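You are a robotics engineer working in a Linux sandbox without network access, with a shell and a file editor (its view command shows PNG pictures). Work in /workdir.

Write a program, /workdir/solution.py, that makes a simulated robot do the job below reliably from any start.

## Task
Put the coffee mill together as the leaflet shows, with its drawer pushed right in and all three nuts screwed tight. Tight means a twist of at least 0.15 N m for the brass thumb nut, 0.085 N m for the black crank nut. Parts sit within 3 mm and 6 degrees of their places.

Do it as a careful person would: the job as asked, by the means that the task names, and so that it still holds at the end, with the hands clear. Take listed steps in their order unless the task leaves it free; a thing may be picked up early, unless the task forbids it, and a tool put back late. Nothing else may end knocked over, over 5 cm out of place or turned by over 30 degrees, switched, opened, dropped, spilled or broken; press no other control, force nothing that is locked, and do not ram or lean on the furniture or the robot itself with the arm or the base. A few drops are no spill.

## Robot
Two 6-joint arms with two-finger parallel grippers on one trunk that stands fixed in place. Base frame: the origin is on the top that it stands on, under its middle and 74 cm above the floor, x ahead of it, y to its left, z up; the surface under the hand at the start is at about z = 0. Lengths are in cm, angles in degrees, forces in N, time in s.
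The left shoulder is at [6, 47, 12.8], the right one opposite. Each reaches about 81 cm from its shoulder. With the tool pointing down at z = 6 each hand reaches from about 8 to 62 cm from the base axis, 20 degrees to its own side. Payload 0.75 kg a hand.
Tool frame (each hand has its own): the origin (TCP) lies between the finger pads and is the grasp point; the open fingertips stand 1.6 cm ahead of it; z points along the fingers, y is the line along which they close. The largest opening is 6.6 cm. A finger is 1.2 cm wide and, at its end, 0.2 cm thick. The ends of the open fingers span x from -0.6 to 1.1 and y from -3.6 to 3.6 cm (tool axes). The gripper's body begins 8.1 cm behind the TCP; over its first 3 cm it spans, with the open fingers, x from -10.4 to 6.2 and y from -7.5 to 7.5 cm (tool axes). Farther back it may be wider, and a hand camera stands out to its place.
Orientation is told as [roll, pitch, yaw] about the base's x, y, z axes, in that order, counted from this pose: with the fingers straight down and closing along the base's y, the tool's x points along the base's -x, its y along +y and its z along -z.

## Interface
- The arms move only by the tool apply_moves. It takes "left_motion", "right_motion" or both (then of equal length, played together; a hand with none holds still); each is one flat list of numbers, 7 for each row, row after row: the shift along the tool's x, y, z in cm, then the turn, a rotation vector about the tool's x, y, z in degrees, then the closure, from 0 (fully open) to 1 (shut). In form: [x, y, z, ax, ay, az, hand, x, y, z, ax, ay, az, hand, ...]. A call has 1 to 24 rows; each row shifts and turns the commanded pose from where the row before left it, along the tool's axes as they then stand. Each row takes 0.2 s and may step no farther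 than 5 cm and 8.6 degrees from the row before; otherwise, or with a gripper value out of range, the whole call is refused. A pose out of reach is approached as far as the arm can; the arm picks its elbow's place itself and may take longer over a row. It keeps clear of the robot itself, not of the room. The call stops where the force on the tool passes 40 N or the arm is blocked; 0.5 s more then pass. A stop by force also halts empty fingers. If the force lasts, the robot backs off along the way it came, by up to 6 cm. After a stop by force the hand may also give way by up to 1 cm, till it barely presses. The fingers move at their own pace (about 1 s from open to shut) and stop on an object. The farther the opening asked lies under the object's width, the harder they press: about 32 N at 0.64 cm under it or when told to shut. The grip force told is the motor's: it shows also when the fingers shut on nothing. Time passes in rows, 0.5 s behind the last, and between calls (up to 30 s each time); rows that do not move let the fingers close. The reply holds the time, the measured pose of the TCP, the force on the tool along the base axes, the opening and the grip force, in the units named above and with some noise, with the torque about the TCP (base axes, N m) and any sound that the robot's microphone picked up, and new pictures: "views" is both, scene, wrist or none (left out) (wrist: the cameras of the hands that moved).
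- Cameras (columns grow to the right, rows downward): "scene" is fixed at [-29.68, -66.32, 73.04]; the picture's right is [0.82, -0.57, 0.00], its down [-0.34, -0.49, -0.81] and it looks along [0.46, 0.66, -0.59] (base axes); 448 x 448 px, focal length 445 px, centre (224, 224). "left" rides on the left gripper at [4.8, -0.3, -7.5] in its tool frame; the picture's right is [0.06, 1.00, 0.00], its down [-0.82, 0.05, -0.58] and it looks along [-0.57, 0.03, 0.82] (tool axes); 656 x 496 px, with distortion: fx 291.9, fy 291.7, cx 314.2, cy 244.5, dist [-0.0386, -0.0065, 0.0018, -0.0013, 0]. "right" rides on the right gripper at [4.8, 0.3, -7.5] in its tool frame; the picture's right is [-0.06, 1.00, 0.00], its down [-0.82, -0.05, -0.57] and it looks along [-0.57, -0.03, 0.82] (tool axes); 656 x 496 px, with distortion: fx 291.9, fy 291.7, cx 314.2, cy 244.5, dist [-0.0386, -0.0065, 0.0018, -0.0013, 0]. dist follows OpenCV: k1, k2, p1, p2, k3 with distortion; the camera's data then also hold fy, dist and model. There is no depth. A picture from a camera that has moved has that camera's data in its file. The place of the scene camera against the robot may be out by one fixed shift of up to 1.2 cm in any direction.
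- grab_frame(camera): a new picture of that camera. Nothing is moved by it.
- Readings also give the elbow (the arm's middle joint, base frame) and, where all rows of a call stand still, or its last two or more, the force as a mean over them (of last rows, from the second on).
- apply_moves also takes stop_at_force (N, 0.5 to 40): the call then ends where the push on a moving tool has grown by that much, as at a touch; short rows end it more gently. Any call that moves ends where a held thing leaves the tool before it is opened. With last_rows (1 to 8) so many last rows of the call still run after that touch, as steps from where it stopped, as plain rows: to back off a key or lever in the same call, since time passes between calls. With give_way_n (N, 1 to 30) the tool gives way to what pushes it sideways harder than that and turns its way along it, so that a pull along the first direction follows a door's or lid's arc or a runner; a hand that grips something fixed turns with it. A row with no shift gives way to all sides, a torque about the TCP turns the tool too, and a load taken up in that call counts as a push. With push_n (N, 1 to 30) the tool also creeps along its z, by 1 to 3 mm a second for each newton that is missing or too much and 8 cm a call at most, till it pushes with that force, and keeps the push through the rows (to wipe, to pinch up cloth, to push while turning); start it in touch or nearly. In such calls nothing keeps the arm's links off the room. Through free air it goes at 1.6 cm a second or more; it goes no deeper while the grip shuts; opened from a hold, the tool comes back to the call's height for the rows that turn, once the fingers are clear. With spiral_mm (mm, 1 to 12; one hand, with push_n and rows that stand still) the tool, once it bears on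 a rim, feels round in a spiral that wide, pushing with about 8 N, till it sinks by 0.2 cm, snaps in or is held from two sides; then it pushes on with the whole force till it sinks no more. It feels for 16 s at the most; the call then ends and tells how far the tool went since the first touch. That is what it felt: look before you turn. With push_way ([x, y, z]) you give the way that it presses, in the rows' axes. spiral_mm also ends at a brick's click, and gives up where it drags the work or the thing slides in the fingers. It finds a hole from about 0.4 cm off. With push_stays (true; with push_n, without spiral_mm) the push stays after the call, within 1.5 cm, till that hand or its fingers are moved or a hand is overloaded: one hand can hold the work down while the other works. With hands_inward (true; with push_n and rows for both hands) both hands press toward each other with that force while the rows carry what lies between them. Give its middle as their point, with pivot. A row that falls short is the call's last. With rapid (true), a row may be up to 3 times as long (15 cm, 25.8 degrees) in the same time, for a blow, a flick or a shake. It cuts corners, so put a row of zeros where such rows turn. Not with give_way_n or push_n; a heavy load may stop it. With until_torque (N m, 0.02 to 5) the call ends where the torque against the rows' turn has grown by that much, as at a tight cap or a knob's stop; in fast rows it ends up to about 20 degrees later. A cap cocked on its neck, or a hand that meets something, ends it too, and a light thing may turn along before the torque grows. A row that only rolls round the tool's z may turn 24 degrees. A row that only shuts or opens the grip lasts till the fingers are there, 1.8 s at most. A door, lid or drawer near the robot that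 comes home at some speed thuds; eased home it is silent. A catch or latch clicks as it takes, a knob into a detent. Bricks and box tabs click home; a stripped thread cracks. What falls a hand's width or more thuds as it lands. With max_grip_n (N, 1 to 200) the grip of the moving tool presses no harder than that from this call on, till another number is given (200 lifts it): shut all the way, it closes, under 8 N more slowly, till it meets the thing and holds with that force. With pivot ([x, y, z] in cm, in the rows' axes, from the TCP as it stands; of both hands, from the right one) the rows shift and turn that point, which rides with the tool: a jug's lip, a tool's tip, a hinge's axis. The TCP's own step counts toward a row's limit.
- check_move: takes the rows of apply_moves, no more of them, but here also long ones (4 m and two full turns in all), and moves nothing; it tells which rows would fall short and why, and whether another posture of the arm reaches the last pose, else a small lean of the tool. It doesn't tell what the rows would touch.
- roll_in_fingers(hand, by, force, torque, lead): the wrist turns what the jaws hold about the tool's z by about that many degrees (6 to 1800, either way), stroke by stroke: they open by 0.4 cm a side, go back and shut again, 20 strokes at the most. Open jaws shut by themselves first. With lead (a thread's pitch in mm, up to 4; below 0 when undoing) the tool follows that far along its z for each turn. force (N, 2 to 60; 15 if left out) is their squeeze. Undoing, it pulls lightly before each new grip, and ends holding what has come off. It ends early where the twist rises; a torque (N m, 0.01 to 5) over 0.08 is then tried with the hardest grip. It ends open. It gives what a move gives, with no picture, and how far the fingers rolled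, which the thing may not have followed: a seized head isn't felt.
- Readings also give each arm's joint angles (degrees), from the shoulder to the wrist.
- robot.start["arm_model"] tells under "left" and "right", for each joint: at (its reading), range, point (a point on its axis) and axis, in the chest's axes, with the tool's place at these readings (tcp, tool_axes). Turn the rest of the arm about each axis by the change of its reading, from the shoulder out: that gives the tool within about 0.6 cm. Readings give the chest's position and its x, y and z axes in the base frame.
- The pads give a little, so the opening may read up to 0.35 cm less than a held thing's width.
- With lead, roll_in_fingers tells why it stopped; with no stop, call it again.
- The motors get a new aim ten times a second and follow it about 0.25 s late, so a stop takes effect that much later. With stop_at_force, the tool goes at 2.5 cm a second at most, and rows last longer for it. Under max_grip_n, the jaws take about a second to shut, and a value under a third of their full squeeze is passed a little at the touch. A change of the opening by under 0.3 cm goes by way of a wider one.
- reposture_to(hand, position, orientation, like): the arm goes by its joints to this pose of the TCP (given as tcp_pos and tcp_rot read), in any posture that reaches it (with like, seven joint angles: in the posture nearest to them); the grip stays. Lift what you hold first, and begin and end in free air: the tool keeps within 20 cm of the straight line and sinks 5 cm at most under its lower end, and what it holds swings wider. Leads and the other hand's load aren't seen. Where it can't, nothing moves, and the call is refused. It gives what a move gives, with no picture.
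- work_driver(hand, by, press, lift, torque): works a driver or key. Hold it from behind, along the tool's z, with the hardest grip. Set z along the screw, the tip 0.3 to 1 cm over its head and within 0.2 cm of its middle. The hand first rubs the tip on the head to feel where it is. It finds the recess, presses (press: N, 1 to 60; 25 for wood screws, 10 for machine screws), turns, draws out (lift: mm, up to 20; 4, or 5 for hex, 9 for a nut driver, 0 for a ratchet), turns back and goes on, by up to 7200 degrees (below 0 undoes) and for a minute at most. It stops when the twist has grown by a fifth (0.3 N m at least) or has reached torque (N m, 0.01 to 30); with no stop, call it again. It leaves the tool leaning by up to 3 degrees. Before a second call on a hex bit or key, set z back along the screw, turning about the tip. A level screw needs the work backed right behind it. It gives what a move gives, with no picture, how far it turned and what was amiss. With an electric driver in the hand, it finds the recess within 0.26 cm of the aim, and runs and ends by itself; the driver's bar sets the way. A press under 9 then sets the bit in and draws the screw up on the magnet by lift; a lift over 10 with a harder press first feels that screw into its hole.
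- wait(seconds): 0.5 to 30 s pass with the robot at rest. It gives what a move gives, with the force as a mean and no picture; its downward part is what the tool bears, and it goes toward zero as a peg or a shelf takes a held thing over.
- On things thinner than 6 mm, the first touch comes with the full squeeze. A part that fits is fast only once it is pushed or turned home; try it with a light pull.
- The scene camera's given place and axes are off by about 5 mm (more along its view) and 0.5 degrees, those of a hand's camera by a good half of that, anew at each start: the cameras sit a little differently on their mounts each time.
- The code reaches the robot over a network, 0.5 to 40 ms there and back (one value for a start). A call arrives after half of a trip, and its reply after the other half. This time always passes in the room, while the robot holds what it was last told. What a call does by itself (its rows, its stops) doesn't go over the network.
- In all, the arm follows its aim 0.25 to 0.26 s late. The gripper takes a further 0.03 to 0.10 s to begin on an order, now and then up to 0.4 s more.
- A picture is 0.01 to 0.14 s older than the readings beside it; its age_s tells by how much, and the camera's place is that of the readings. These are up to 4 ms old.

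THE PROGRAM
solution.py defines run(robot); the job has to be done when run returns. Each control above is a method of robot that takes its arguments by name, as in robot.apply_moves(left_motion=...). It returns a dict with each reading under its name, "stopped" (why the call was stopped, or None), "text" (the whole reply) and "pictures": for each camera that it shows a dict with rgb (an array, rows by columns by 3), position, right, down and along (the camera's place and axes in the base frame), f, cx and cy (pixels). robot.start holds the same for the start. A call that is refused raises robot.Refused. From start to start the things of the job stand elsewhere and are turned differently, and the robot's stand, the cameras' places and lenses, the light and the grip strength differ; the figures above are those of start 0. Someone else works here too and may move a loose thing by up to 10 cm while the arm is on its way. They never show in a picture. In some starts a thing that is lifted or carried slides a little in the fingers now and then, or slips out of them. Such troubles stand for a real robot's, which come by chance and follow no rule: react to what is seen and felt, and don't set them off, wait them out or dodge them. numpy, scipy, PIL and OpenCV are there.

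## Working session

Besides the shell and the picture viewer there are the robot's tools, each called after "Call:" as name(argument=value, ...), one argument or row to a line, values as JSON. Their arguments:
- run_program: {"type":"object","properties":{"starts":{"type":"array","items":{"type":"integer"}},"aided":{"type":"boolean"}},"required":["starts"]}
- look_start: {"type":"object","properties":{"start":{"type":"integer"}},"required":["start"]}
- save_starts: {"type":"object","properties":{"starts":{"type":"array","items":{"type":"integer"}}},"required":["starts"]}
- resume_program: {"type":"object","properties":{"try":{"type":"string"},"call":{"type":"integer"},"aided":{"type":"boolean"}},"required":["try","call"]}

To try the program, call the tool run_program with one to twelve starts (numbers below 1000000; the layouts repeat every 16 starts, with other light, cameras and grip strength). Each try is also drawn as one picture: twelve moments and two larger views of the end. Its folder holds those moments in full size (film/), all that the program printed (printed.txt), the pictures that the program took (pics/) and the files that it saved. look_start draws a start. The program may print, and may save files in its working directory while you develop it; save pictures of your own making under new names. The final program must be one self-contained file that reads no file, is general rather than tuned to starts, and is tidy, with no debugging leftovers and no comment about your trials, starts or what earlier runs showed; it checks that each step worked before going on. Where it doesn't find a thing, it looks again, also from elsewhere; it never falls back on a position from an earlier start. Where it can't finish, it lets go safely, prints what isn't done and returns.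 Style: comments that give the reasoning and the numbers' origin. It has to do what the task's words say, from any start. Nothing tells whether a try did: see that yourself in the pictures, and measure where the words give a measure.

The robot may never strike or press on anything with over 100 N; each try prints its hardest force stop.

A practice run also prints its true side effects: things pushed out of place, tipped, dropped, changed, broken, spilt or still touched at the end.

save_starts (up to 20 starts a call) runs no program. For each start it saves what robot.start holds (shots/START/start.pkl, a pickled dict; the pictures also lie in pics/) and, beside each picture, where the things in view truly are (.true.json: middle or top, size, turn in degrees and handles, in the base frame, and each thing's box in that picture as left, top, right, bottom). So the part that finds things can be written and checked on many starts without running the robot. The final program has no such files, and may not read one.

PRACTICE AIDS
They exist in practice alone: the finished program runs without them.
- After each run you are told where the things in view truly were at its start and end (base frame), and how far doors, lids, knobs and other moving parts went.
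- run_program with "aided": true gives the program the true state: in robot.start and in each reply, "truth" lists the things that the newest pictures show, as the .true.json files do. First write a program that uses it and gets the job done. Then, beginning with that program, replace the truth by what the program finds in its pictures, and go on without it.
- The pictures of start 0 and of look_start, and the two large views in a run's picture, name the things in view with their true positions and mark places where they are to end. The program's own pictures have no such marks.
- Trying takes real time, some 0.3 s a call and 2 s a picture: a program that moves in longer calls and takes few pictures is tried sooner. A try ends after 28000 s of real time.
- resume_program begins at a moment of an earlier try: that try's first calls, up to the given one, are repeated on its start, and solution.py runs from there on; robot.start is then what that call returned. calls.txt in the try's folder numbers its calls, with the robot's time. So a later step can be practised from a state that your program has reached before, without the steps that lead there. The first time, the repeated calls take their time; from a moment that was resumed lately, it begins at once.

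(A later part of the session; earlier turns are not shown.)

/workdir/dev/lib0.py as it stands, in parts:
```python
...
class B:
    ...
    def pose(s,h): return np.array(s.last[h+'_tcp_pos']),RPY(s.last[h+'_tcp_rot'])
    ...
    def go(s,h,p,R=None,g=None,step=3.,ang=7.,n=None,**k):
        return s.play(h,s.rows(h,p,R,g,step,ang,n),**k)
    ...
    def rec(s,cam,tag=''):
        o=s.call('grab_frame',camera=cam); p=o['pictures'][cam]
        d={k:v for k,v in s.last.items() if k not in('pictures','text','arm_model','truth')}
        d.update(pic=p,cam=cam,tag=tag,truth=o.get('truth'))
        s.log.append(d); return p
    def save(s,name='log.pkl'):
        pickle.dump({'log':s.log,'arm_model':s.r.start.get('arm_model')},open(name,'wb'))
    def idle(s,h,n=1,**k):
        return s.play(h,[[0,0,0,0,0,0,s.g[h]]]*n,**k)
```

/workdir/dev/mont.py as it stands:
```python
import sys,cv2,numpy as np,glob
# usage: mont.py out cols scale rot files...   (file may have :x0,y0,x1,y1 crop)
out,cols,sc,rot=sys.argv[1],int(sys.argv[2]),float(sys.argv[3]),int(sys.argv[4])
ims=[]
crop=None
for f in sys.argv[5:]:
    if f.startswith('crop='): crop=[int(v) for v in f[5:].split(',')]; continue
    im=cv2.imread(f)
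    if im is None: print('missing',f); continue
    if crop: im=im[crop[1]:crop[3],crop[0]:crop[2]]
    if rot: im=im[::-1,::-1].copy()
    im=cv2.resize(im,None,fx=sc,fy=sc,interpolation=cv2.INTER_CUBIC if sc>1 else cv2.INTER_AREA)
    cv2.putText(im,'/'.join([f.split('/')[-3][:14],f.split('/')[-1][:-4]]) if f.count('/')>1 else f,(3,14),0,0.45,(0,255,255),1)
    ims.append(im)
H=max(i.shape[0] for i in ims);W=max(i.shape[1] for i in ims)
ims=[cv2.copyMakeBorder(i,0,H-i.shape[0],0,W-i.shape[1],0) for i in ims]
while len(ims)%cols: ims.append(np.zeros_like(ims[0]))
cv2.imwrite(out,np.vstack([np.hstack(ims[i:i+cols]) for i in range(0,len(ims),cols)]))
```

```bash
cd /workdir; head -70 runs/004_start0/printed.txt | cut -c1-220 | sed 's/ w 6.*q / q /; s/, /,/g'; ls runs/004_start0
```

```text
1  t 3.0 [19.91,20.36,24.51] [1.1,0.5,-44.9] F [-3.9,6.8,-5.6] T [0.1,0.0,-0.01] q [63.0,-10.5,0.0,98.4,-0.8,93.0,18.0]
2 idle t 3.7 [19.95,20.3,24.55] [1.0,0.4,-44.9] F [-3.4,7.3,-5.6] T [-0.07,-0.06,0.04] q [63.0,-10.4,0.0,98.3,-0.8,93.0,18.0]
3 idle t 4.5 [19.95,20.28,24.56] [1.0,0.4,-44.9] F [-2.2,8.2,-5.7] T [-0.06,-0.11,0.01] q [63.0,-10.4,0.0,98.2,-0.8,93.0,18.0]
4 idle t 5.2 [19.96,20.27,24.57] [1.0,0.4,-44.9] F [-3.1,6.5,-4.4] T [0.12,0.09,-0.02] q [63.0,-10.4,0.0,98.2,-0.8,93.0,18.0]
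5 ax0 1 t 5.9 [19.93,20.22,24.59] [1.0,0.4,-44.9] F [-1.3,2.8,-3.8] T [-0.12,-0.01,-0.02] q [63.1,-10.4,0.0,98.2,-0.8,93.0,18.1]
6 ax0 1 t 6.6 [19.92,20.21,24.6] [1.0,0.4,-44.9] F [0.4,-0.6,-1.4] T [-0.13,-0.02,-0.04] q [63.1,-10.4,0.0,98.2,-0.8,93.0,18.1]
7 ax0 1 t 7.4 [19.86,20.2,24.58] [1.0,0.4,-44.9] F [1.7,-3.0,0.2] T [-0.17,-0.04,-0.02] q [63.2,-10.4,0.0,98.2,-0.8,93.0,18.2]
8 ax0 1 t 8.1 [19.78,20.22,24.62] [1.0,0.3,-44.9] F [4.8,-10.1,4.1] T [-0.16,-0.05,-0.05] q [63.3,-10.5,0.0,98.3,-0.8,93.0,18.3]
9 ax0 1 t 8.8 [19.67,20.27,24.55] [1.0,0.4,-44.9] F [5.5,-7.5,4.1] T [-0.02,0.02,-0.02] q [63.4,-10.6,0.0,98.5,-0.8,93.0,18.5]
10 ax0 1 t 9.5 [19.6,20.41,24.55] [1.0,0.4,-44.9] F [5.3,-9.9,4.3] T [0.03,0.04,-0.02] q [63.5,-10.9,0.0,98.8,-0.8,93.0,18.5]
11 ax0 1 t 10.3 [19.5,20.45,24.61] [1.0,0.3,-44.9] F [5.0,-8.0,4.6] T [-0.14,-0.03,0.0] q [63.6,-11.2,0.0,98.9,-0.8,93.0,18.6]
12 ax0 -1 t 11.0 [19.45,20.54,24.55] [1.0,0.4,-44.9] F [2.0,-3.9,1.0] T [-0.14,-0.02,0.01] q [63.6,-11.3,0.0,99.1,-0.8,93.0,18.7]
13 ax0 -1 t 11.7 [19.45,20.54,24.55] [1.0,0.4,-44.9] F [0.6,0.6,-1.9] T [-0.03,0.03,0.0] q [63.6,-11.3,0.0,99.1,-0.8,93.0,18.7]
14 ax0 -1 t 12.4 [19.45,20.53,24.56] [1.0,0.4,-44.9] F [-1.4,2.9,-3.2] T [-0.04,-0.02,0.03] q [63.6,-11.3,0.0,99.1,-0.8,93.0,18.7]
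15 ax0 -1 t 13.2 [19.56,20.51,24.63] [1.0,0.3,-44.9] F [-4.3,6.2,-4.6] T [-0.09,0.02,0.03] q [63.5,-11.2,0.0,98.9,-0.8,93.0,18.5]
16 ax0 -1 t 13.9 [19.67,20.4,24.57] [1.0,0.4,-44.9] F [-4.0,7.3,-5.7] T [0.03,0.01,0.01] q [63.4,-10.9,0.0,98.7,-0.8,93.0,18.4]
17 ax0 -1 t 14.6 [19.75,20.27,24.62] [1.0,0.3,-44.9] F [-4.3,6.9,-5.2] T [-0.07,-0.05,-0.01] q [63.3,-10.6,0.0,98.3,-0.8,93.0,18.3]
18 ax0 -1 t 15.3 [19.84,20.15,24.66] [1.0,0.3,-44.9] F [-4.5,6.5,-5.9] T [-0.15,-0.05,0.02] q [63.3,-10.4,0.0,98.1,-0.8,93.0,18.3]
19 ax1 1 t 16.1 [20.05,20.22,24.68] [1.0,0.3,-44.9] F [-4.3,6.6,-6.1] T [-0.18,-0.13,0.04] q [62.9,-10.4,0.0,98.0,-0.8,93.0,17.9]
20 ax1 1 t 16.8 [20.16,20.29,24.68] [1.0,0.3,-44.9] F [-2.5,2.4,-3.4] T [-0.05,0.0,0.04] q [62.6,-10.4,0.0,98.0,-0.8,93.0,17.7]
21 ax1 1 t 17.5 [20.22,20.32,24.67] [1.0,0.2,-44.9] F [-1.2,0.7,-1.0] T [-0.07,-0.05,0.03] q [62.5,-10.4,0.0,97.9,-0.8,93.0,17.5]
22 ax1 1 t 18.2 [20.37,20.37,24.68] [1.0,0.2,-44.8] F [-0.2,0.2,-1.0] T [-0.03,0.0,0.02] q [62.2,-10.4,0.0,97.9,-0.8,93.0,17.2]
23 ax1 1 t 18.9 [20.5,20.46,24.68] [1.0,0.2,-44.9] F [1.1,-2.1,0.9] T [-0.09,-0.02,0.01] q [61.9,-10.4,0.0,97.9,-0.8,93.0,17.0]
24 ax1 1 t 19.7 [20.59,20.5,24.69] [1.0,0.3,-44.9] F [1.7,-2.4,1.6] T [-0.08,-0.02,-0.01] q [61.7,-10.3,0.0,97.9,-0.8,93.0,16.7]
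25 ax1 1 t 20.4 [20.72,20.57,24.69] [1.0,0.3,-44.9] F [0.7,-1.9,1.0] T [-0.06,-0.05,0.05] q [61.4,-10.3,0.0,97.9,-0.8,93.0,16.4]
26 ax1 -1 t 21.1 [20.73,20.58,24.69] [1.0,0.3,-44.9] F [1.2,-1.8,1.4] T [-0.04,0.0,0.04] q [61.4,-10.4,0.0,97.9,-0.8,93.0,16.4]
27 ax1 -1 t 21.9 [20.65,20.54,24.68] [1.0,0.3,-44.9] F [0.4,0.1,-1.6] T [-0.05,-0.02,-0.04] q [61.6,-10.4,0.0,97.9,-0.8,93.0,16.6]
28 ax1 -1 t 22.6 [20.58,20.5,24.7] [1.0,0.3,-44.9] F [-0.9,1.9,-0.7] T [-0.07,-0.03,-0.01] q [61.7,-10.4,0.0,97.9,-0.8,93.0,16.8]
29 ax1 -1 t 23.3 [20.4,20.42,24.71] [1.0,0.2,-44.9] F [0.2,-0.2,1.4] T [0.19,0.09,-0.01] q [62.1,-10.4,0.0,97.9,-0.8,93.0,17.2]
30 ax1 -1 t 24.0 [20.3,20.35,24.66] [1.0,0.2,-44.9] F [-0.6,2.9,-0.9] T [0.19,0.08,0.03] q [62.4,-10.4,0.0,97.9,-0.8,93.0,17.4]
31 ax1 -1 t 24.7 [20.14,20.28,24.7] [1.0,0.2,-44.9] F [-2.2,5.5,-3.0] T [-0.1,-0.09,-0.03] q [62.7,-10.4,0.0,97.9,-0.8,93.0,17.7]
32 ax1 -1 t 25.5 [20.02,20.21,24.69] [1.0,0.2,-44.9] F [-2.4,5.8,-4.8] T [-0.11,-0.01,-0.03] q [62.9,-10.4,0.0,97.9,-0.8,93.0,17.9]
33 ax2 1 t 26.2 [20.02,20.19,24.69] [1.0,0.2,-44.9] F [-0.9,3.6,0.3] T [0.29,0.16,0.0] q [62.9,-10.4,0.0,97.9,-0.8,92.9,17.9]
34 ax2 1 t 26.9 [20.02,20.08,24.7] [0.9,0.0,-44.9] F [1.1,-0.6,3.1] T [0.22,0.17,-0.01] q [63.0,-10.4,0.0,97.9,-0.8,92.8,18.0]
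35 ax2 1 t 27.6 [20.07,20.02,24.58] [0.8,-0.2,-44.9] F [1.2,-1.4,5.8] T [0.26,0.14,0.03] q [63.0,-10.4,0.0,98.1,-0.8,92.3,18.0]
36 ax2 1 t 28.4 [20.07,19.99,24.52] [0.8,-0.3,-44.9] F [0.0,-1.0,5.4] T [0.26,0.1,0.02] q [63.0,-10.3,0.0,98.3,-0.8,92.1,18.0]
37 ax2 1 t 29.1 [20.07,20.02,24.38] [0.8,-0.2,-44.9] F [1.5,-2.1,4.7] T [0.28,0.14,-0.02] q [63.0,-10.3,0.0,98.5,-0.8,91.9,18.0]
38 ax2 1 t 29.8 [20.07,20.0,24.16] [0.8,-0.2,-44.9] F [1.4,-1.6,5.0] T [0.33,0.16,-0.03] q [63.0,-10.3,0.0,98.9,-0.8,91.5,18.1]
39 ax2 1 t 30.6 [20.08,19.98,24.08] [0.8,-0.3,-44.9] F [-0.1,-1.1,5.8] T [0.29,0.16,0.02] q [63.0,-10.3,0.0,99.1,-0.8,91.3,18.1]
40 ax2 -1 t 31.3 [20.07,19.99,24.05] [0.8,-0.2,-44.9] F [-0.2,-0.8,2.0] T [-0.04,0.0,0.01] q [63.0,-10.3,0.0,99.1,-0.8,91.3,18.1]
41 ax2 -1 t 32.0 [20.06,20.02,24.05] [0.9,-0.1,-44.9] F [-1.2,1.6,-0.7] T [-0.27,-0.15,-0.03] q [63.0,-10.3,0.0,99.1,-0.8,91.4,18.1]
42 ax2 -1 t 32.7 [20.01,20.1,24.05] [1.0,0.2,-44.9] F [-3.1,5.5,-5.4] T [-0.3,-0.15,-0.04] q [63.0,-10.3,0.0,99.1,-0.8,91.7,18.1]
43 ax2 -1 t 33.4 [20.02,20.12,24.17] [1.0,0.2,-44.9] F [-2.2,7.6,-6.8] T [-0.27,-0.15,0.02] q [63.0,-10.3,0.0,98.9,-0.8,92.0,18.1]
44 ax2 -1 t 34.2 [20.0,20.11,24.3] [1.0,0.2,-44.9] F [-3.6,6.8,-6.5] T [-0.31,-0.17,0.0] q [63.0,-10.3,0.0,98.6,-0.8,92.2,18.1]
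45 ax2 -1 t 34.9 [20.0,20.13,24.41] [1.0,0.2,-44.9] F [-3.8,6.9,-6.1] T [-0.33,-0.17,0.01] q [63.0,-10.3,0.0,98.4,-0.8,92.4,18.1]
46 ax2 -1 t 35.6 [20.0,20.14,24.5] [1.0,0.3,-44.9] F [-3.2,6.6,-6.1] T [-0.3,-0.12,-0.02] q [63.0,-10.3,0.0,98.2,-0.8,92.7,18.1]
(0,0,15) (0,0,-90) left hand would fall short: row 7,8 (row 7: the arm would meet the robot's body; short by 2.1 cm and 3.0 degrees; no clear posture reaches the last pose from here)
(2,6,8) (0,0,-90) every row is in reach
(2,8,6) (0,0,0) left hand would fall short: row 8 (row 8: the arm would meet the robot's body; short by 1.0 cm and 2.0 degrees; no clear posture reaches the last pose from here; it does with the tool turned by [-15.0
(4,2,6) (0,0,0) left hand would fall short: row 8 (row 8: the arm would meet the robot's body; short by 1.6 cm and 2.0 degrees; no clear posture reaches the last pose from here; it does with the tool turned by [-11.0
(0,0,3) (0,0,0) left hand would fall short: row 6,7,8 (row 6: the arm would meet the robot's body; short by 0.4 cm and 1.0 degrees; no clear posture reaches the last pose from here)
48  t 39.7 [19.47,1.08,17.65] [2.2,-3.3,-139.5] F [-3.2,13.6,-4.5] T [0.0,-0.1,0.03] q [72.8,22.0,0.0,69.6,2.1,85.2,-66.9]
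51  t 41.6 [21.4,1.78,22.65] [5.2,2.0,-140.3] F [0.8,-0.3,-4.9] T [-0.33,-0.01,-0.02] q [72.8,21.7,0.0,60.5,-3.9,93.7,-68.0]
54  t 43.3 [19.04,1.25,25.17] [5.6,-7.9,-140.5] F [4.7,-15.8,6.2] T [0.34,0.01,-0.02] q [71.9,18.7,0.0,60.6,5.2,92.6,-67.7]
57  t 45.2 [19.13,3.31,22.78] [-4.4,5.2,-139.5] F [-3.6,15.5,-7.3] T [-0.31,0.0,-0.02] q [74.6,25.3,0.0,54.7,-3.0,106.2,-65.5]
60  t 47.8 [19.41,4.18,22.01] [-7.7,-5.2,-100.8] F [5.8,-16.4,5.9] T [0.32,0.01,-0.06] q [68.5,17.6,0.0,68.3,9.2,93.8,-32.0]
63  t 49.7 [19.55,5.06,26.88] [-1.7,7.2,-99.2] F [-4.1,13.9,-8.8] T [-0.17,0.03,-0.04] q [72.8,24.9,0.0,47.2,-1.8,115.1,-27.0]
66  t 51.6 [19.43,4.42,17.52] [2.6,-1.2,-100.2] F [4.9,-15.2,3.1] T [0.23,0.18,0.0] q [73.3,16.0,0.0,78.9,-1.8,82.9,-26.8]
69  t 53.5 [18.14,5.95,24.69] [-3.0,0.3,-100.1] F [-0.3,-1.1,-5.8] T [-0.28,-0.2,0.04] q [72.3,15.4,0.0,66.0,2.5,100.3,-27.4]
72  t 56.0 [17.7,3.14,23.63] [0.5,-4.3,-60.0] F [-0.4,2.5,1.4] T [0.29,0.16,-0.01] q [75.8,16.5,0.0,66.4,-1.6,93.1,15.7]
75  t 57.5 [19.41,2.99,22.35] [6.3,-4.0,-59.9] F [-3.5,14.4,-7.5] T [-0.33,0.04,-0.07] q [76.1,19.0,0.0,65.5,-7.1,93.6,15.9]
78  t 59.1 [17.98,1.83,24.82] [4.9,-4.4,-59.9] F [-2.6,14.5,-7.8] T [-0.25,-0.18,0.0] q [77.7,21.2,0.0,57.2,-6.1,99.0,16.8]
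81  t 60.8 [16.38,1.6,24.06] [-5.4,-0.3,-59.9] F [2.9,-9.5,3.8] T [0.15,-0.09,0.04] q [74.9,21.2,0.0,58.5,5.2,98.5,15.9]
84  t 63.3 [16.01,2.0,17.21] [-1.2,-4.5,-20.3] F [3.3,-15.1,3.0] T [0.29,0.15,0.01] q [78.9,18.2,0.0,76.3,-3.2,82.2,58.8]
87  t 65.2 [16.5,1.32,25.96] [2.0,-5.1,-19.7] F [-2.7,17.0,-9.3] T [-0.34,0.04,-0.07] q [79.4,24.0,0.0,50.4,-5.6,104.7,58.2]
90  t 66.9 [15.09,3.05,20.67] [3.1,7.0,-20.0] F [4.4,-17.3,5.5] T [0.31,-0.05,0.0] q [76.5,23.0,0.0,62.5,4.2,101.0,56.8]
93  t 68.7 [14.98,3.34,25.73] [-1.0,2.6,-20.0] F [2.2,-6.5,-0.8] T [0.28,0.17,-0.08] q [77.1,19.1,0.0,58.3,2.9,103.1,57.8]
98  t 77.8 [21.04,-0.11,21.31] [4.9,0.7,140.0] F [-6.0,-17.9,-8.1] T [0.22,-0.12,-0.04] q [71.8,34.0,0.0,42.7,1.2,108.1,-67.9]
101  t 79.5 [18.28,0.83,25.62] [3.5,3.2,140.2] F [-1.5,-7.6,-2.1] T [0.22,0.0,0.07] q [76.1,44.4,0.0,14.6,-1.7,125.5,-65.0]
104  t 81.5 [19.76,-1.22,16.72] [7.7,7.5,139.9] F [6.0,19.7,2.8] T [-0.17,0.07,-0.03] q [74.7,33.1,0.0,53.8,-3.6,103.3,-65.3]
calls.txt
film
film.png
log.pkl
pics
printed.txt
solution.py
```

```bash
cd /workdir; P=runs/004_start2/pics; ls $P/*.png | wc -l; F=($(ls $P/*_left.png)); G=($(ls $P/*_right.png)); python3 dev/mont.py tmp/m.png 2 1.3 0 ${F[1]} ${F[7]} ${F[13]} ${G[3]}
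```

```text
35
```

View /workdir/tmp/m.png

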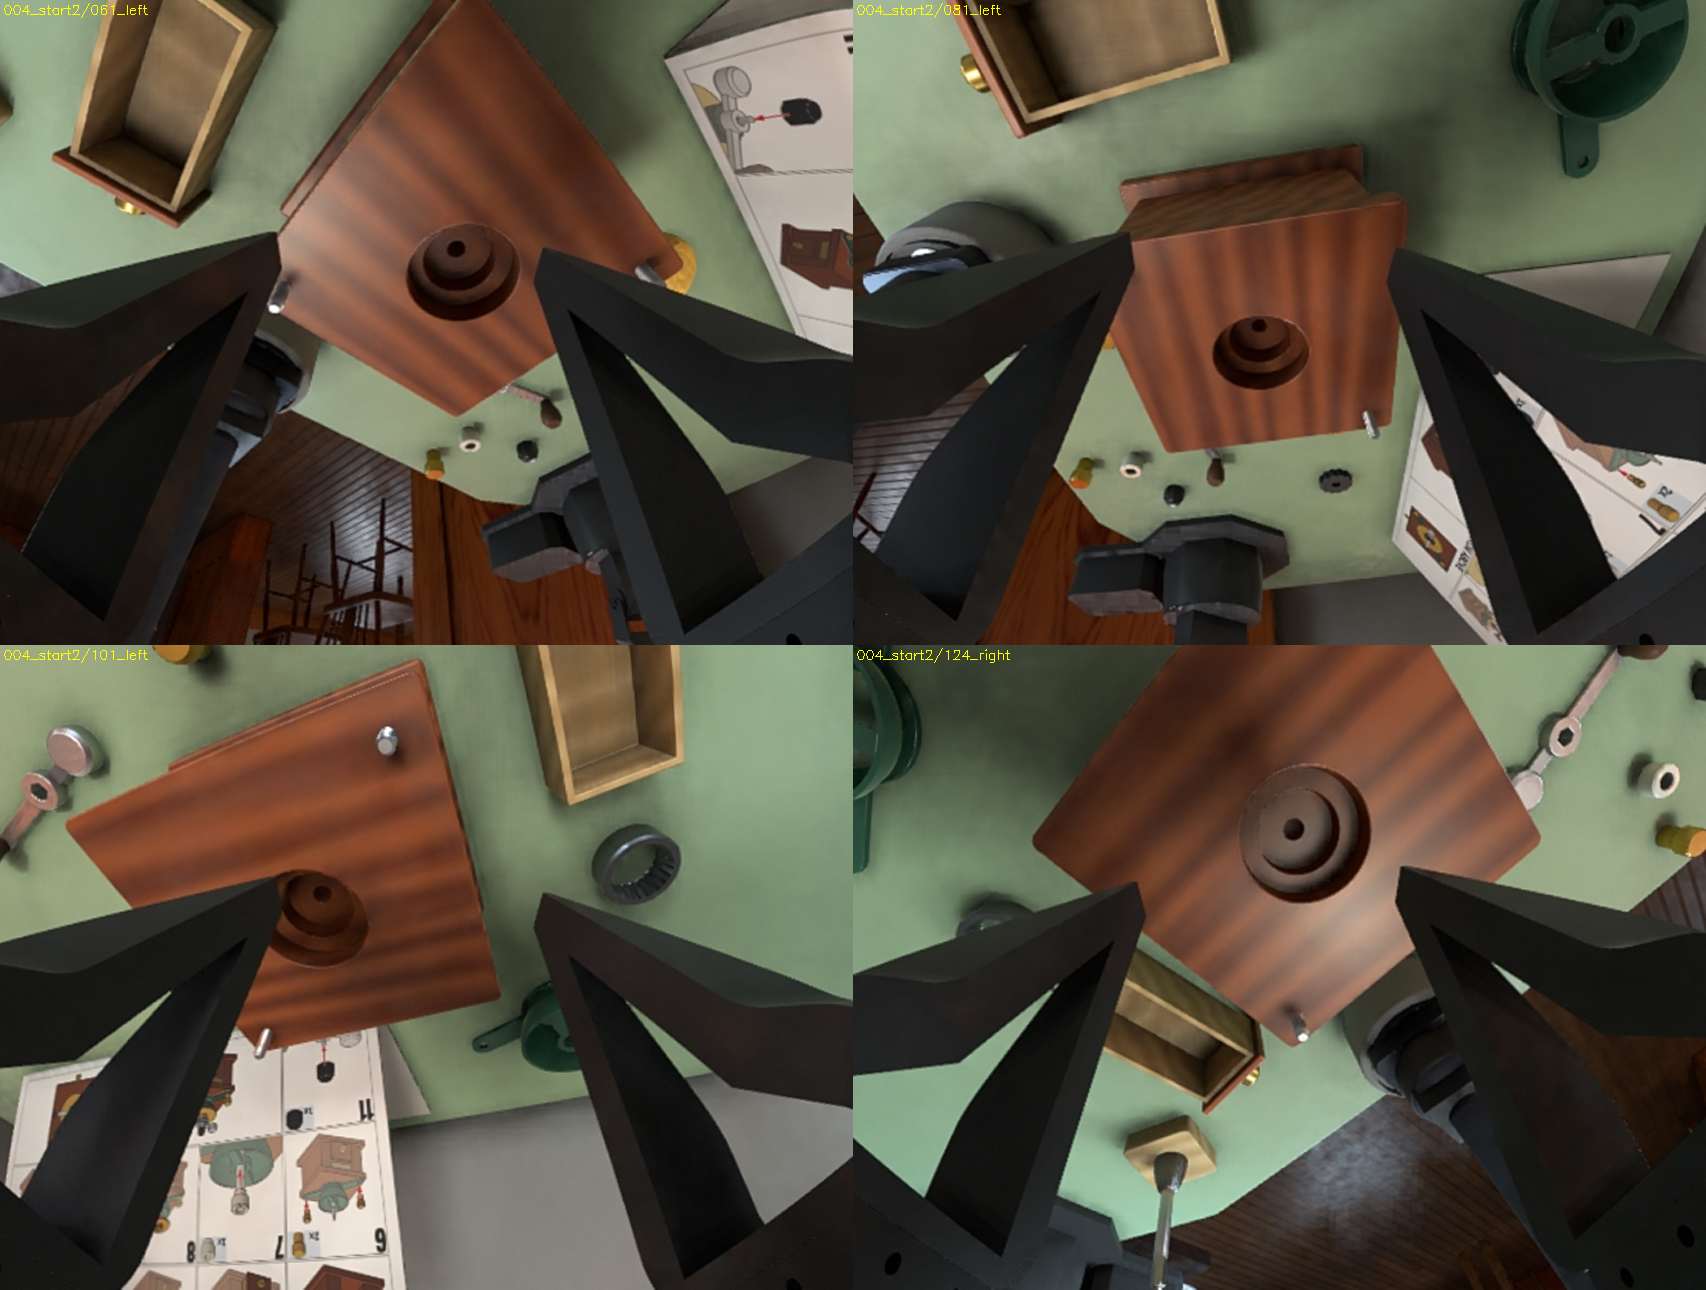

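```bash
cd /workdir; cat > dev/geo.py <<'EOF'
import numpy as np, cv2
from scipy.spatial.transform import Rotation as Rot
np.set_printoptions(precision=2,suppress=True,linewidth=200)
def unit(v): v=np.asarray(v,float); return v/(np.linalg.norm(v,axis=-1,keepdims=True)+1e-12)
def rot(v): return cv2.Rodrigues(np.radians(np.asarray(v,float)))[0]
def rotvec(R): return np.degrees(Rot.from_matrix(R[:3,:3]).as_rotvec())
def frame(p=(0,0,0),R=None):
    T=np.eye(4); T[:3,3]=p
    if R is not None: T[:3,:3]=R if np.ndim(R)==2 else rot(R)
    return T
inv=np.linalg.inv
def apply(T,P): return np.asarray(P)@T[:3,:3].T+T[:3,3]
R0=np.diag([-1.,1,-1])
def RPY(r): return Rot.from_euler('xyz',r,degrees=True).as_matrix()@R0
def toRPY(R): return Rot.from_matrix(R[:3,:3]@R0).as_euler('xyz',degrees=True)
class View:
    def __init__(s,pic):
        s.rgb=pic['rgb']; s.h,s.w=s.rgb.shape[:2]
        s.f=np.array([pic['f'],pic.get('fy',pic['f'])]); s.c=np.array([pic['cx'],pic['cy']]); s.k=np.array(pic.get('dist',np.zeros(5)),float)
        R=np.column_stack([pic['right'],pic['down'],pic['along']]); u,_,v=np.linalg.svd(R)
        s.told=frame(pic['position'],u@v)
        s.img=cv2.GaussianBlur(s.rgb.astype(np.float32),(0,0),0.7)
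    def px(s,P):
        z=np.maximum(P[...,2],0.3); x,y=P[...,0]/z,P[...,1]/z
        r2=np.minimum(x*x+y*y,2.6); k1,k2,p1,p2=s.k[:4]; g=1+k1*r2+k2*r2*r2
        return np.stack([x*g+2*p1*x*y+p2*(r2+2*x*x),y*g+p1*(r2+2*y*y)+2*p2*x*y],-1)*s.f+s.c
    def ray(s,uv):
        uv=np.asarray(uv,float); K=np.array([[s.f[0],0,s.c[0]],[0,s.f[1],s.c[1]],[0,0,1]])
        n=cv2.undistortPoints(uv.reshape(-1,1,2),K,s.k).reshape(uv.shape)
        return np.concatenate([n,np.ones(uv.shape[:-1]+(1,))],-1)
    def at(s,uv,img=None):
        uv=uv.astype(np.float32)
        return cv2.remap(s.img if img is None else img,uv[...,0],uv[...,1],cv2.INTER_LINEAR,borderMode=cv2.BORDER_REPLICATE)
def circle(r,z,n=36,c=(0,0)):
    a=np.arange(n)*2*np.pi/n
    return np.column_stack([c[0]+r*np.cos(a),c[1]+r*np.sin(a),np.full(n,z,float)])
def lathe(prof,n=36,c=(0,0)): return np.array([circle(r,z,n,c) for r,z in prof])
def rect(x0,x1,y0,y1,z): return np.array([[x1,y1,z],[x0,y1,z],[x0,y0,z],[x1,y0,z]],float)
def capped(*loops):
    return np.array([loops[0]*0+loops[0].mean(0),*loops,loops[-1]*0+loops[-1].mean(0)])
def box(x0,x1,y0,y1,z0,z1): return capped(rect(x0,x1,y0,y1,z0),rect(x0,x1,y0,y1,z1))
class Shape:
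    """lofts: arrays (loops, n, 3), ordered so that the outside lies to the right going up"""
    def __init__(s,lofts,pitch=0.15,crease=28):
        s.V=np.concatenate([L.reshape(-1,3) for L in lofts]); tri=[];E=[];o=0
        for li,L in enumerate(lofts):
            m,n=L.shape[:2]; I=o+np.arange(m*n).reshape(m,n); o+=m*n; J=np.roll(I,-1,1)
            a,b,c,d=I[:-1],J[:-1],J[1:],I[1:]
            N=unit(np.cross(s.V[c]-s.V[a],s.V[d]-s.V[b]))
            tri+=[np.stack([a,b,c],-1).reshape(-1,3),np.stack([a,c,d],-1).reshape(-1,3)]
            closed=np.allclose(L[0],L[-1])
            Nb=np.concatenate([N[-1:] if closed else N[:1]*0,N]); Na=np.concatenate([N,N[-1:]*0])
            k=m-1 if closed else m
            E.append((I[:k].ravel(),J[:k].ravel(),Nb[:k].reshape(-1,3),Na[:k].reshape(-1,3),np.repeat(li*100+np.arange(k),n)))
            E.append((a.ravel(),d.ravel(),np.roll(N,1,1).reshape(-1,3),N.reshape(-1,3),np.repeat(li*100+50+np.arange(m-1),n)))
        tri=np.concatenate(tri); V=s.V
        s.tri=tri[np.linalg.norm(np.cross(V[tri[:,1]]-V[tri[:,0]],V[tri[:,2]]-V[tri[:,0]]),axis=1)>1e-7]
        a,b,n1,n2,tag=[np.concatenate(x) for x in zip(*E)]
        ln=np.linalg.norm(V[a]-V[b],axis=1); dot=(n1*n2).sum(1)
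        cnt=np.where((ln>1e-5)&(dot<0.9999),np.maximum(1,np.round(ln/pitch)),0).astype(int)
        e=np.repeat(np.arange(len(a)),cnt); t=(np.arange(len(e))-np.repeat(np.cumsum(cnt)-cnt,cnt)+0.5)/cnt[e]
        s.a,s.b,s.t,s.n1,s.n2,s.tag=a[e],b[e],t[:,None],n1[e],n2[e],tag[e]
        s.sharp=dot[e]<np.cos(np.radians(crease))
        s.P=s.points(V); s.D=unit(V[s.b]-V[s.a])
    def points(s,V): return V[s.a]*(1-s.t)+V[s.b]*s.t
    def outline(s,T,others=()):
        """indices of edge samples seen with the shape at T in the camera's frame"""
        eye=inv(T)[:3,3]; to=eye-s.P
        f1,f2=(s.n1*to).sum(1)>0,(s.n2*to).sum(1)>0
        i=np.flatnonzero((f1!=f2)|(s.sharp&f1&f2))
        Q=apply(T,s.P[i]+0.015*unit(s.n1[i]+s.n2[i]))
        ok=Q[:,2]>1
        for sh,U in ((s,T),*others): ok&=~sh.hides(U,Q)
        return i[ok],(f1!=f2)[i[ok]]
    def hides(s,T,Q):
        A,B,C=np.moveaxis(apply(T,s.V)[s.tri],1,0)
        N=np.cross(B-A,C-A); d=(N*A).sum(1); fr=d<0
        A,B,C,N,d=[x[fr].astype(np.float32) for x in (A,B,C,N,d)]; Q=Q.astype(np.float32)
        return ((Q@np.cross(A,B).T<=0)&(Q@np.cross(B,C).T<=0)&(Q@np.cross(C,A).T<=0)&(Q@N.T<d)).any(1)
def normals(v,P,D):
    u=v.px(P); t=unit(v.px(P+0.01*D)-u)
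    return u,np.column_stack([t[:,1],-t[:,0]])
def draw(v,uv,col=(0,255,255),im=None,sc=1):
    if im is None: im=cv2.resize(v.rgb[:,:,::-1],None,fx=sc,fy=sc,interpolation=cv2.INTER_CUBIC)
    for p in uv:
        if np.all(np.abs(p)<3000): cv2.circle(im,tuple(np.round(((p+0.5)*sc-0.5)*4).astype(int)),2 if sc<2 else 4,col,-1,cv2.LINE_AA,2)
    return im
def montage(ims,cols,out):
    H=max(i.shape[0] for i in ims);W=max(i.shape[1] for i in ims)
    ims=[cv2.copyMakeBorder(i,0,H-i.shape[0],0,W-i.shape[1],0) for i in ims]
    while len(ims)%cols: ims.append(np.zeros_like(ims[0]))
    cv2.imwrite(out,np.vstack([np.hstack(ims[i:i+cols]) for i in range(0,len(ims),cols)]))
EOF
cat > dev/t1.py <<'EOF'
import sys; sys.path.insert(0,'dev')
from geo import *
import pickle
L=pickle.load(open('runs/004_start2/log.pkl','rb'))['log']
case=Shape([box(-7.5,7.5,-7.5,7.5,0,1),box(-6.7,6.7,-6.7,6.7,1,9),box(-7.3,7.3,-7.3,7.3,9,10),lathe([(2.45,10.03),(0,10.03)]),lathe([(.3,10),(.3,11.7),(0,11.7)],12,(-5.6,5.6)),lathe([(.3,10),(.3,11.7),(0,11.7)],12,(5.6,-5.6))],0.3)
ims=[]
for d in [L[i] for i in (0,6,12,18,24,30)]:
    v=View(d['pic']); T=inv(v.told)@frame((18.5,-3,0))
    i,_=case.outline(T); ims.append(draw(v,v.px(apply(T,case.P[i]))))
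    tool=frame(d[d['cam']+'_tcp_pos'],RPY(d[d['cam']+'_tcp_rot'])); C=inv(tool)@v.told
    print(d['cam'],C[:3,3],C[:3,:3].T.ravel().round(4).tolist())
montage(ims,2,'tmp/m.png')
EOF
python3 dev/t1.py
```

```text
left [ 4.74 -0.28 -7.48] [0.0596, 0.9982, -0.0016, -0.8171, 0.0479, -0.5745, -0.5734, 0.0356, 0.8185]
left [ 4.72 -0.3  -7.49] [0.0609, 0.9981, -0.0002, -0.8162, 0.0497, -0.5756, -0.5745, 0.0352, 0.8178]
left [ 4.74 -0.34 -7.48] [0.0615, 0.9981, 0.0007, -0.8165, 0.0507, -0.5751, -0.574, 0.0348, 0.8181]
right [ 4.76  0.24 -7.64] [-0.0588, 0.9983, 0.0012, -0.8173, -0.0475, -0.5743, -0.5732, -0.0347, 0.8187]
right [ 4.76  0.26 -7.62] [-0.0588, 0.9983, 0.0011, -0.8162, -0.0474, -0.5758, -0.5748, -0.0348, 0.8176]
right [ 4.73  0.25 -7.64] [-0.0582, 0.9983, -0.0004, -0.8167, -0.0478, -0.5751, -0.5742, -0.0332, 0.8181]
```

View /workdir/tmp/m.png

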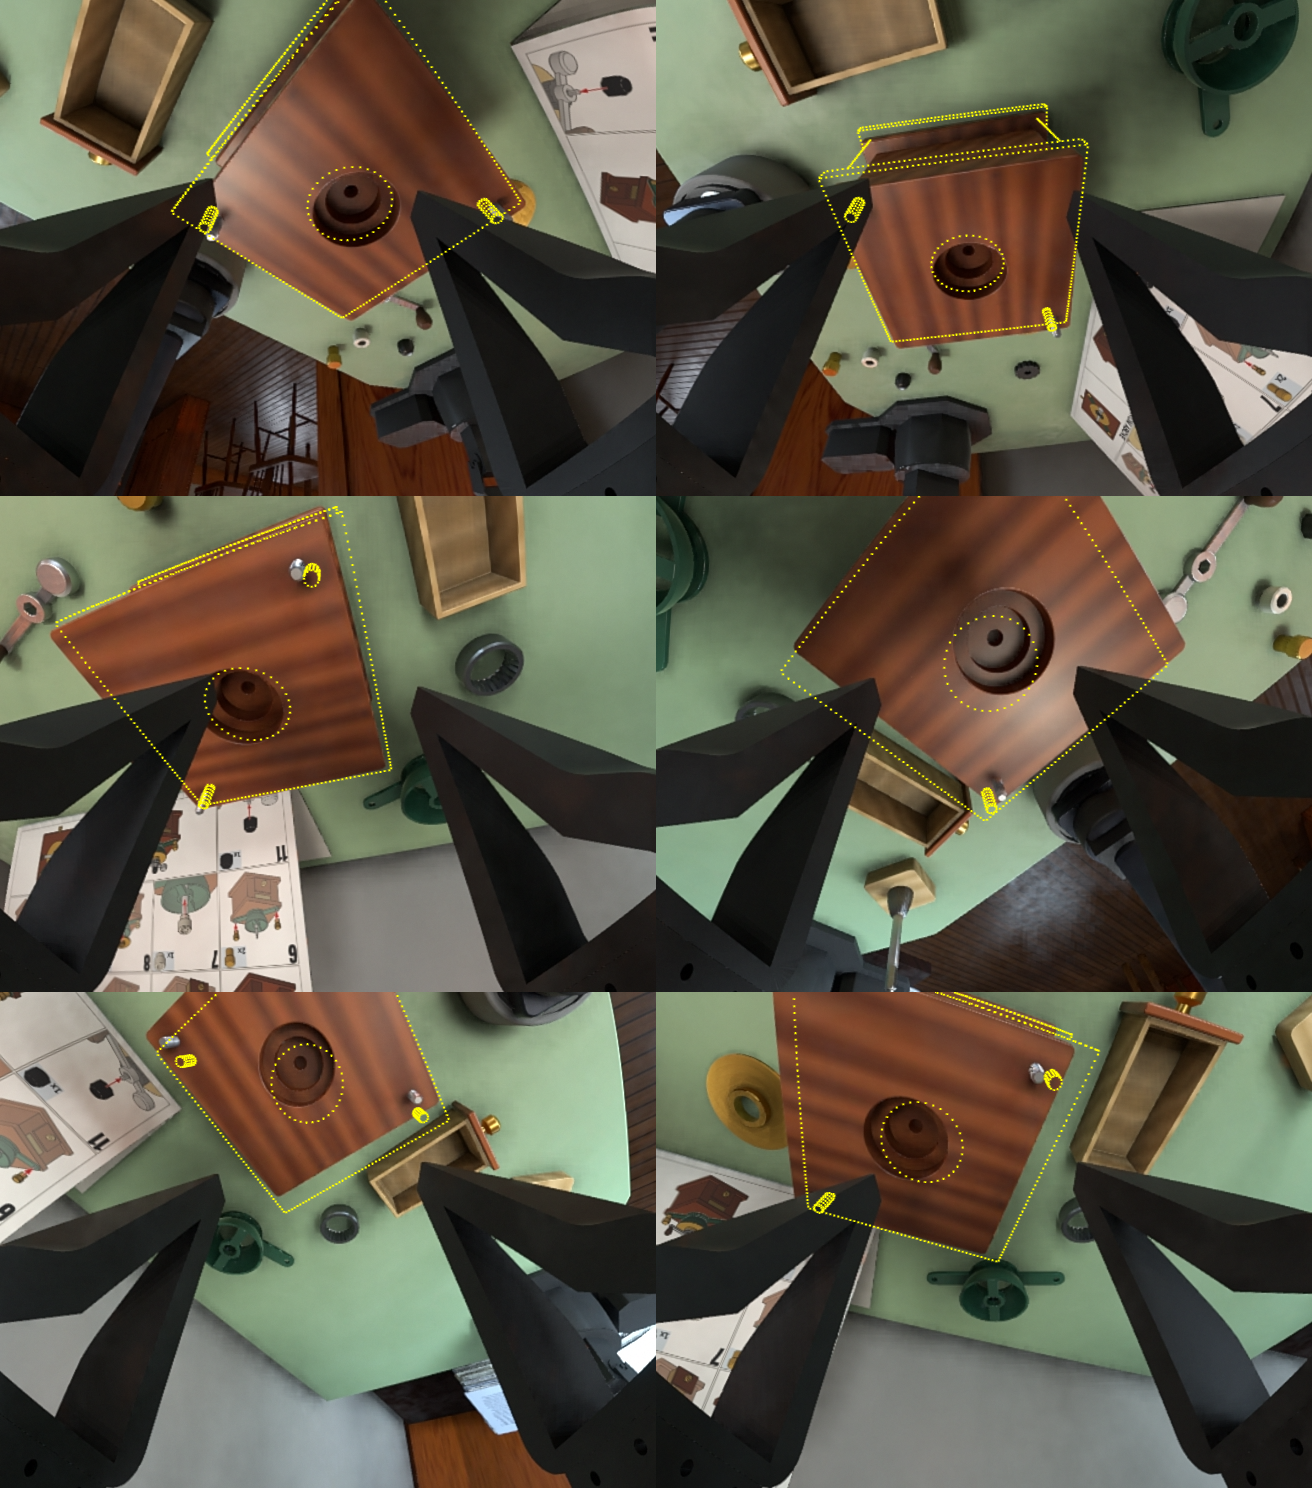

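```bash
cd /workdir; cat > dev/e3.py <<'EOF'
def run(robot):
    b=B(robot)
    tr={}
    for t in robot.start['truth']: tr[t['name']]=np.array(t['centre'])
    def view(h,c,yaw,up,back,tag,tilt=0):
        R=RPY([0,0,yaw])@Rot.from_euler('y',tilt,degrees=True).as_matrix()
        p=np.array([c[0],c[1],0])+[0,0,up]+RPY([0,0,yaw])[:,0]*back
        if np.linalg.norm(p[:2]-b.pose(h)[0][:2])>7:
            q=b.pose(h)[0]; b.go(h,(q[0],q[1],max(q[2],17))); b.go(h,(p[0],p[1],max(up,17)),R)
        b.go(h,p,R); b.idle(h); b.rec(h,tag)
    h='left'
    b.go(h,(25,25,22),(0,0,-60))
    for g in (0,.3,.5,.7,.85,1):
        b.g[h]=g; b.idle(h,6); b.rec(h,'finger'); 
    b.g[h]=0
    c=tr['green iron hopper']
    for yaw,up,back in((-90,8,-2),(-90,7,3),(-30,7,3),(-30,9,-2)): view(h,c,yaw,up,back,'hopper')
    c=tr['grey ring burr']
    for yaw,up,back in((-30,5,-2.5),(-30,4.5,2),(0,5,0)): view(h,c,yaw,up,back,'burr')
    c=tr['small grounds drawer']
    for yaw,up,back in((-90,14,-1),(-50,12,3),(-130,13,3)): view(h,c,yaw,up,back,'drawer')
    c=tr['steel burr spindle']
    b.go(h,(18,22,20),(0,0,-130))
    for yaw,up,back in((-130,17,-1),(-130,16,4),(-175,12,7),(-175,6,7)): view(h,c,yaw,up,back,'spindle')
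    b.go(h,b.pose(h)[0]+[2,0,14]); b.go(h,(25,30,25),(0,0,-40))
    h='right'
    b.go(h,(22,-28,28),(0,0,60)); b.go(h,(18,-22,20),(0,0,60))
    for g in (0,.3,.5,.7,.85,1):
        b.g[h]=g; b.idle(h,6); b.rec(h,'finger'); 
    b.g[h]=0
    for n,tag in(('brass hopper cover','cover'),('black notched collar','collar'),('balanced steel crank','crank'),('white bearing bush','bush'),('black crank nut','cnut'),('brass thumb nut','tnut')):
        c=tr[n]; e=2 if tag in('cover','crank') else 0
        for yaw,up,back in((80,4.5+e,-2.5),(80,4.5+e,0),(110,4.5+e,2.5)): view(h,c,yaw,up,back,tag)
    view(h,(9,-6),40,14,6,'front'); view(h,(9,-6),40,8,6,'front');  view(h,(9,-6),60,8,6,'front',-15)
    b.save()
EOF
cat dev/lib0.py dev/e3.py > solution.py
```

```text
(no output)
```

Call:
run_program(
  starts=[2],
  aided=true,
)

```text
start 2: the program ran to its end; ended at 139 s after 153 calls; force stops 0; side effects: none; picture: runs/005_start2/film.png
truly, at the start (base frame, cm): small grounds drawer middle [12.5, 11.9, 2.4], turned -85.0 degrees; steel burr spindle middle [4.1, 23.8, 6.6], turned -113.0 degrees; grey ring burr middle [25.4, 14.4, 1.1], turned -57.0 degrees; green iron hopper middle [38.1, 8.9, 2.0], turned -70.0 degrees; white bearing bush middle [2.5, -23.0, 1.0], turned -126.0 degrees; brass hopper cover middle [23.8, -19.0, 0.6], turned -105.0 degrees; black notched collar middle [23.4, -31.6, 0.5], turned -65.0 degrees; balanced steel crank middle [9.7, -19.9, 1.6], turned -76.0 degrees; brass thumb nut middle [6.6, -5.8, 1.3], turned -68.0 degrees; black crank nut middle [4.9, -29.9, 1.0], turned -62.0 degrees; leaflet middle [41.1, -27.5, 13.3], turned -91.0 degrees; cherry mill case middle [18.5, -3.0, 5.9], turned -90.0 degrees
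truly, at the end (base frame, cm): small grounds drawer middle [12.5, 11.9, 2.4], turned -85.0 degrees; steel burr spindle middle [4.1, 23.8, 6.6], turned -113.0 degrees; grey ring burr middle [25.4, 14.4, 1.1], turned -57.0 degrees; green iron hopper middle [38.1, 8.9, 2.0], turned -70.0 degrees; brass hopper cover middle [17.0, -16.6, 0.6], turned -105.0 degrees; black notched collar middle [23.4, -31.6, 0.5], turned -65.0 degrees; balanced steel crank middle [9.7, -19.9, 1.6], turned -76.0 degrees; brass thumb nut middle [6.6, -5.8, 1.3], turned -68.0 degrees; cherry mill case middle [19.4, -1.9, 5.9], turned -91.0 degrees; beech spindle block middle [4.1, 23.8, 0.9], turned -113.0 degrees; leaflet middle [41.1, -27.5, 13.3], turned -91.0 degrees
STOP stopped in row 1 (right hand): the arm was blocked (upper arm on something outside); the commanded pose is now the measured one
```

```bash
cd /workdir; cat > dev/sheet.py <<'EOF'
import sys; sys.path.insert(0,'dev')
from geo import *
import pickle
# sheet.py run cols scale tags/indices [crop]
L=pickle.load(open(f'runs/{sys.argv[1]}/log.pkl','rb'))['log']; cols=int(sys.argv[2]); sc=float(sys.argv[3]); sel=sys.argv[4].split(',')
cr=[int(x) for x in sys.argv[5].split(',')] if len(sys.argv)>5 else [0,0,656,496]
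ims=[]
for i,d in enumerate(L):
    if d['tag'] in sel or str(i) in sel:
        im=d['pic']['rgb'][cr[1]:cr[3],cr[0]:cr[2],::-1]; im=(255*(im/255.)**0.8).astype(np.uint8)
        im=cv2.resize(im,None,fx=sc,fy=sc,interpolation=cv2.INTER_CUBIC if sc>1 else cv2.INTER_AREA); cv2.putText(im,f"{i} {d['tag']}",(3,14),0,0.5,(0,255,255),1); ims.append(im)
montage(ims,cols,'tmp/m.png')
EOF
python3 dev/sheet.py 005_start2 3 1 hopper,burr,drawer,spindle 40,0,616,380
```

```text
(no output)
```

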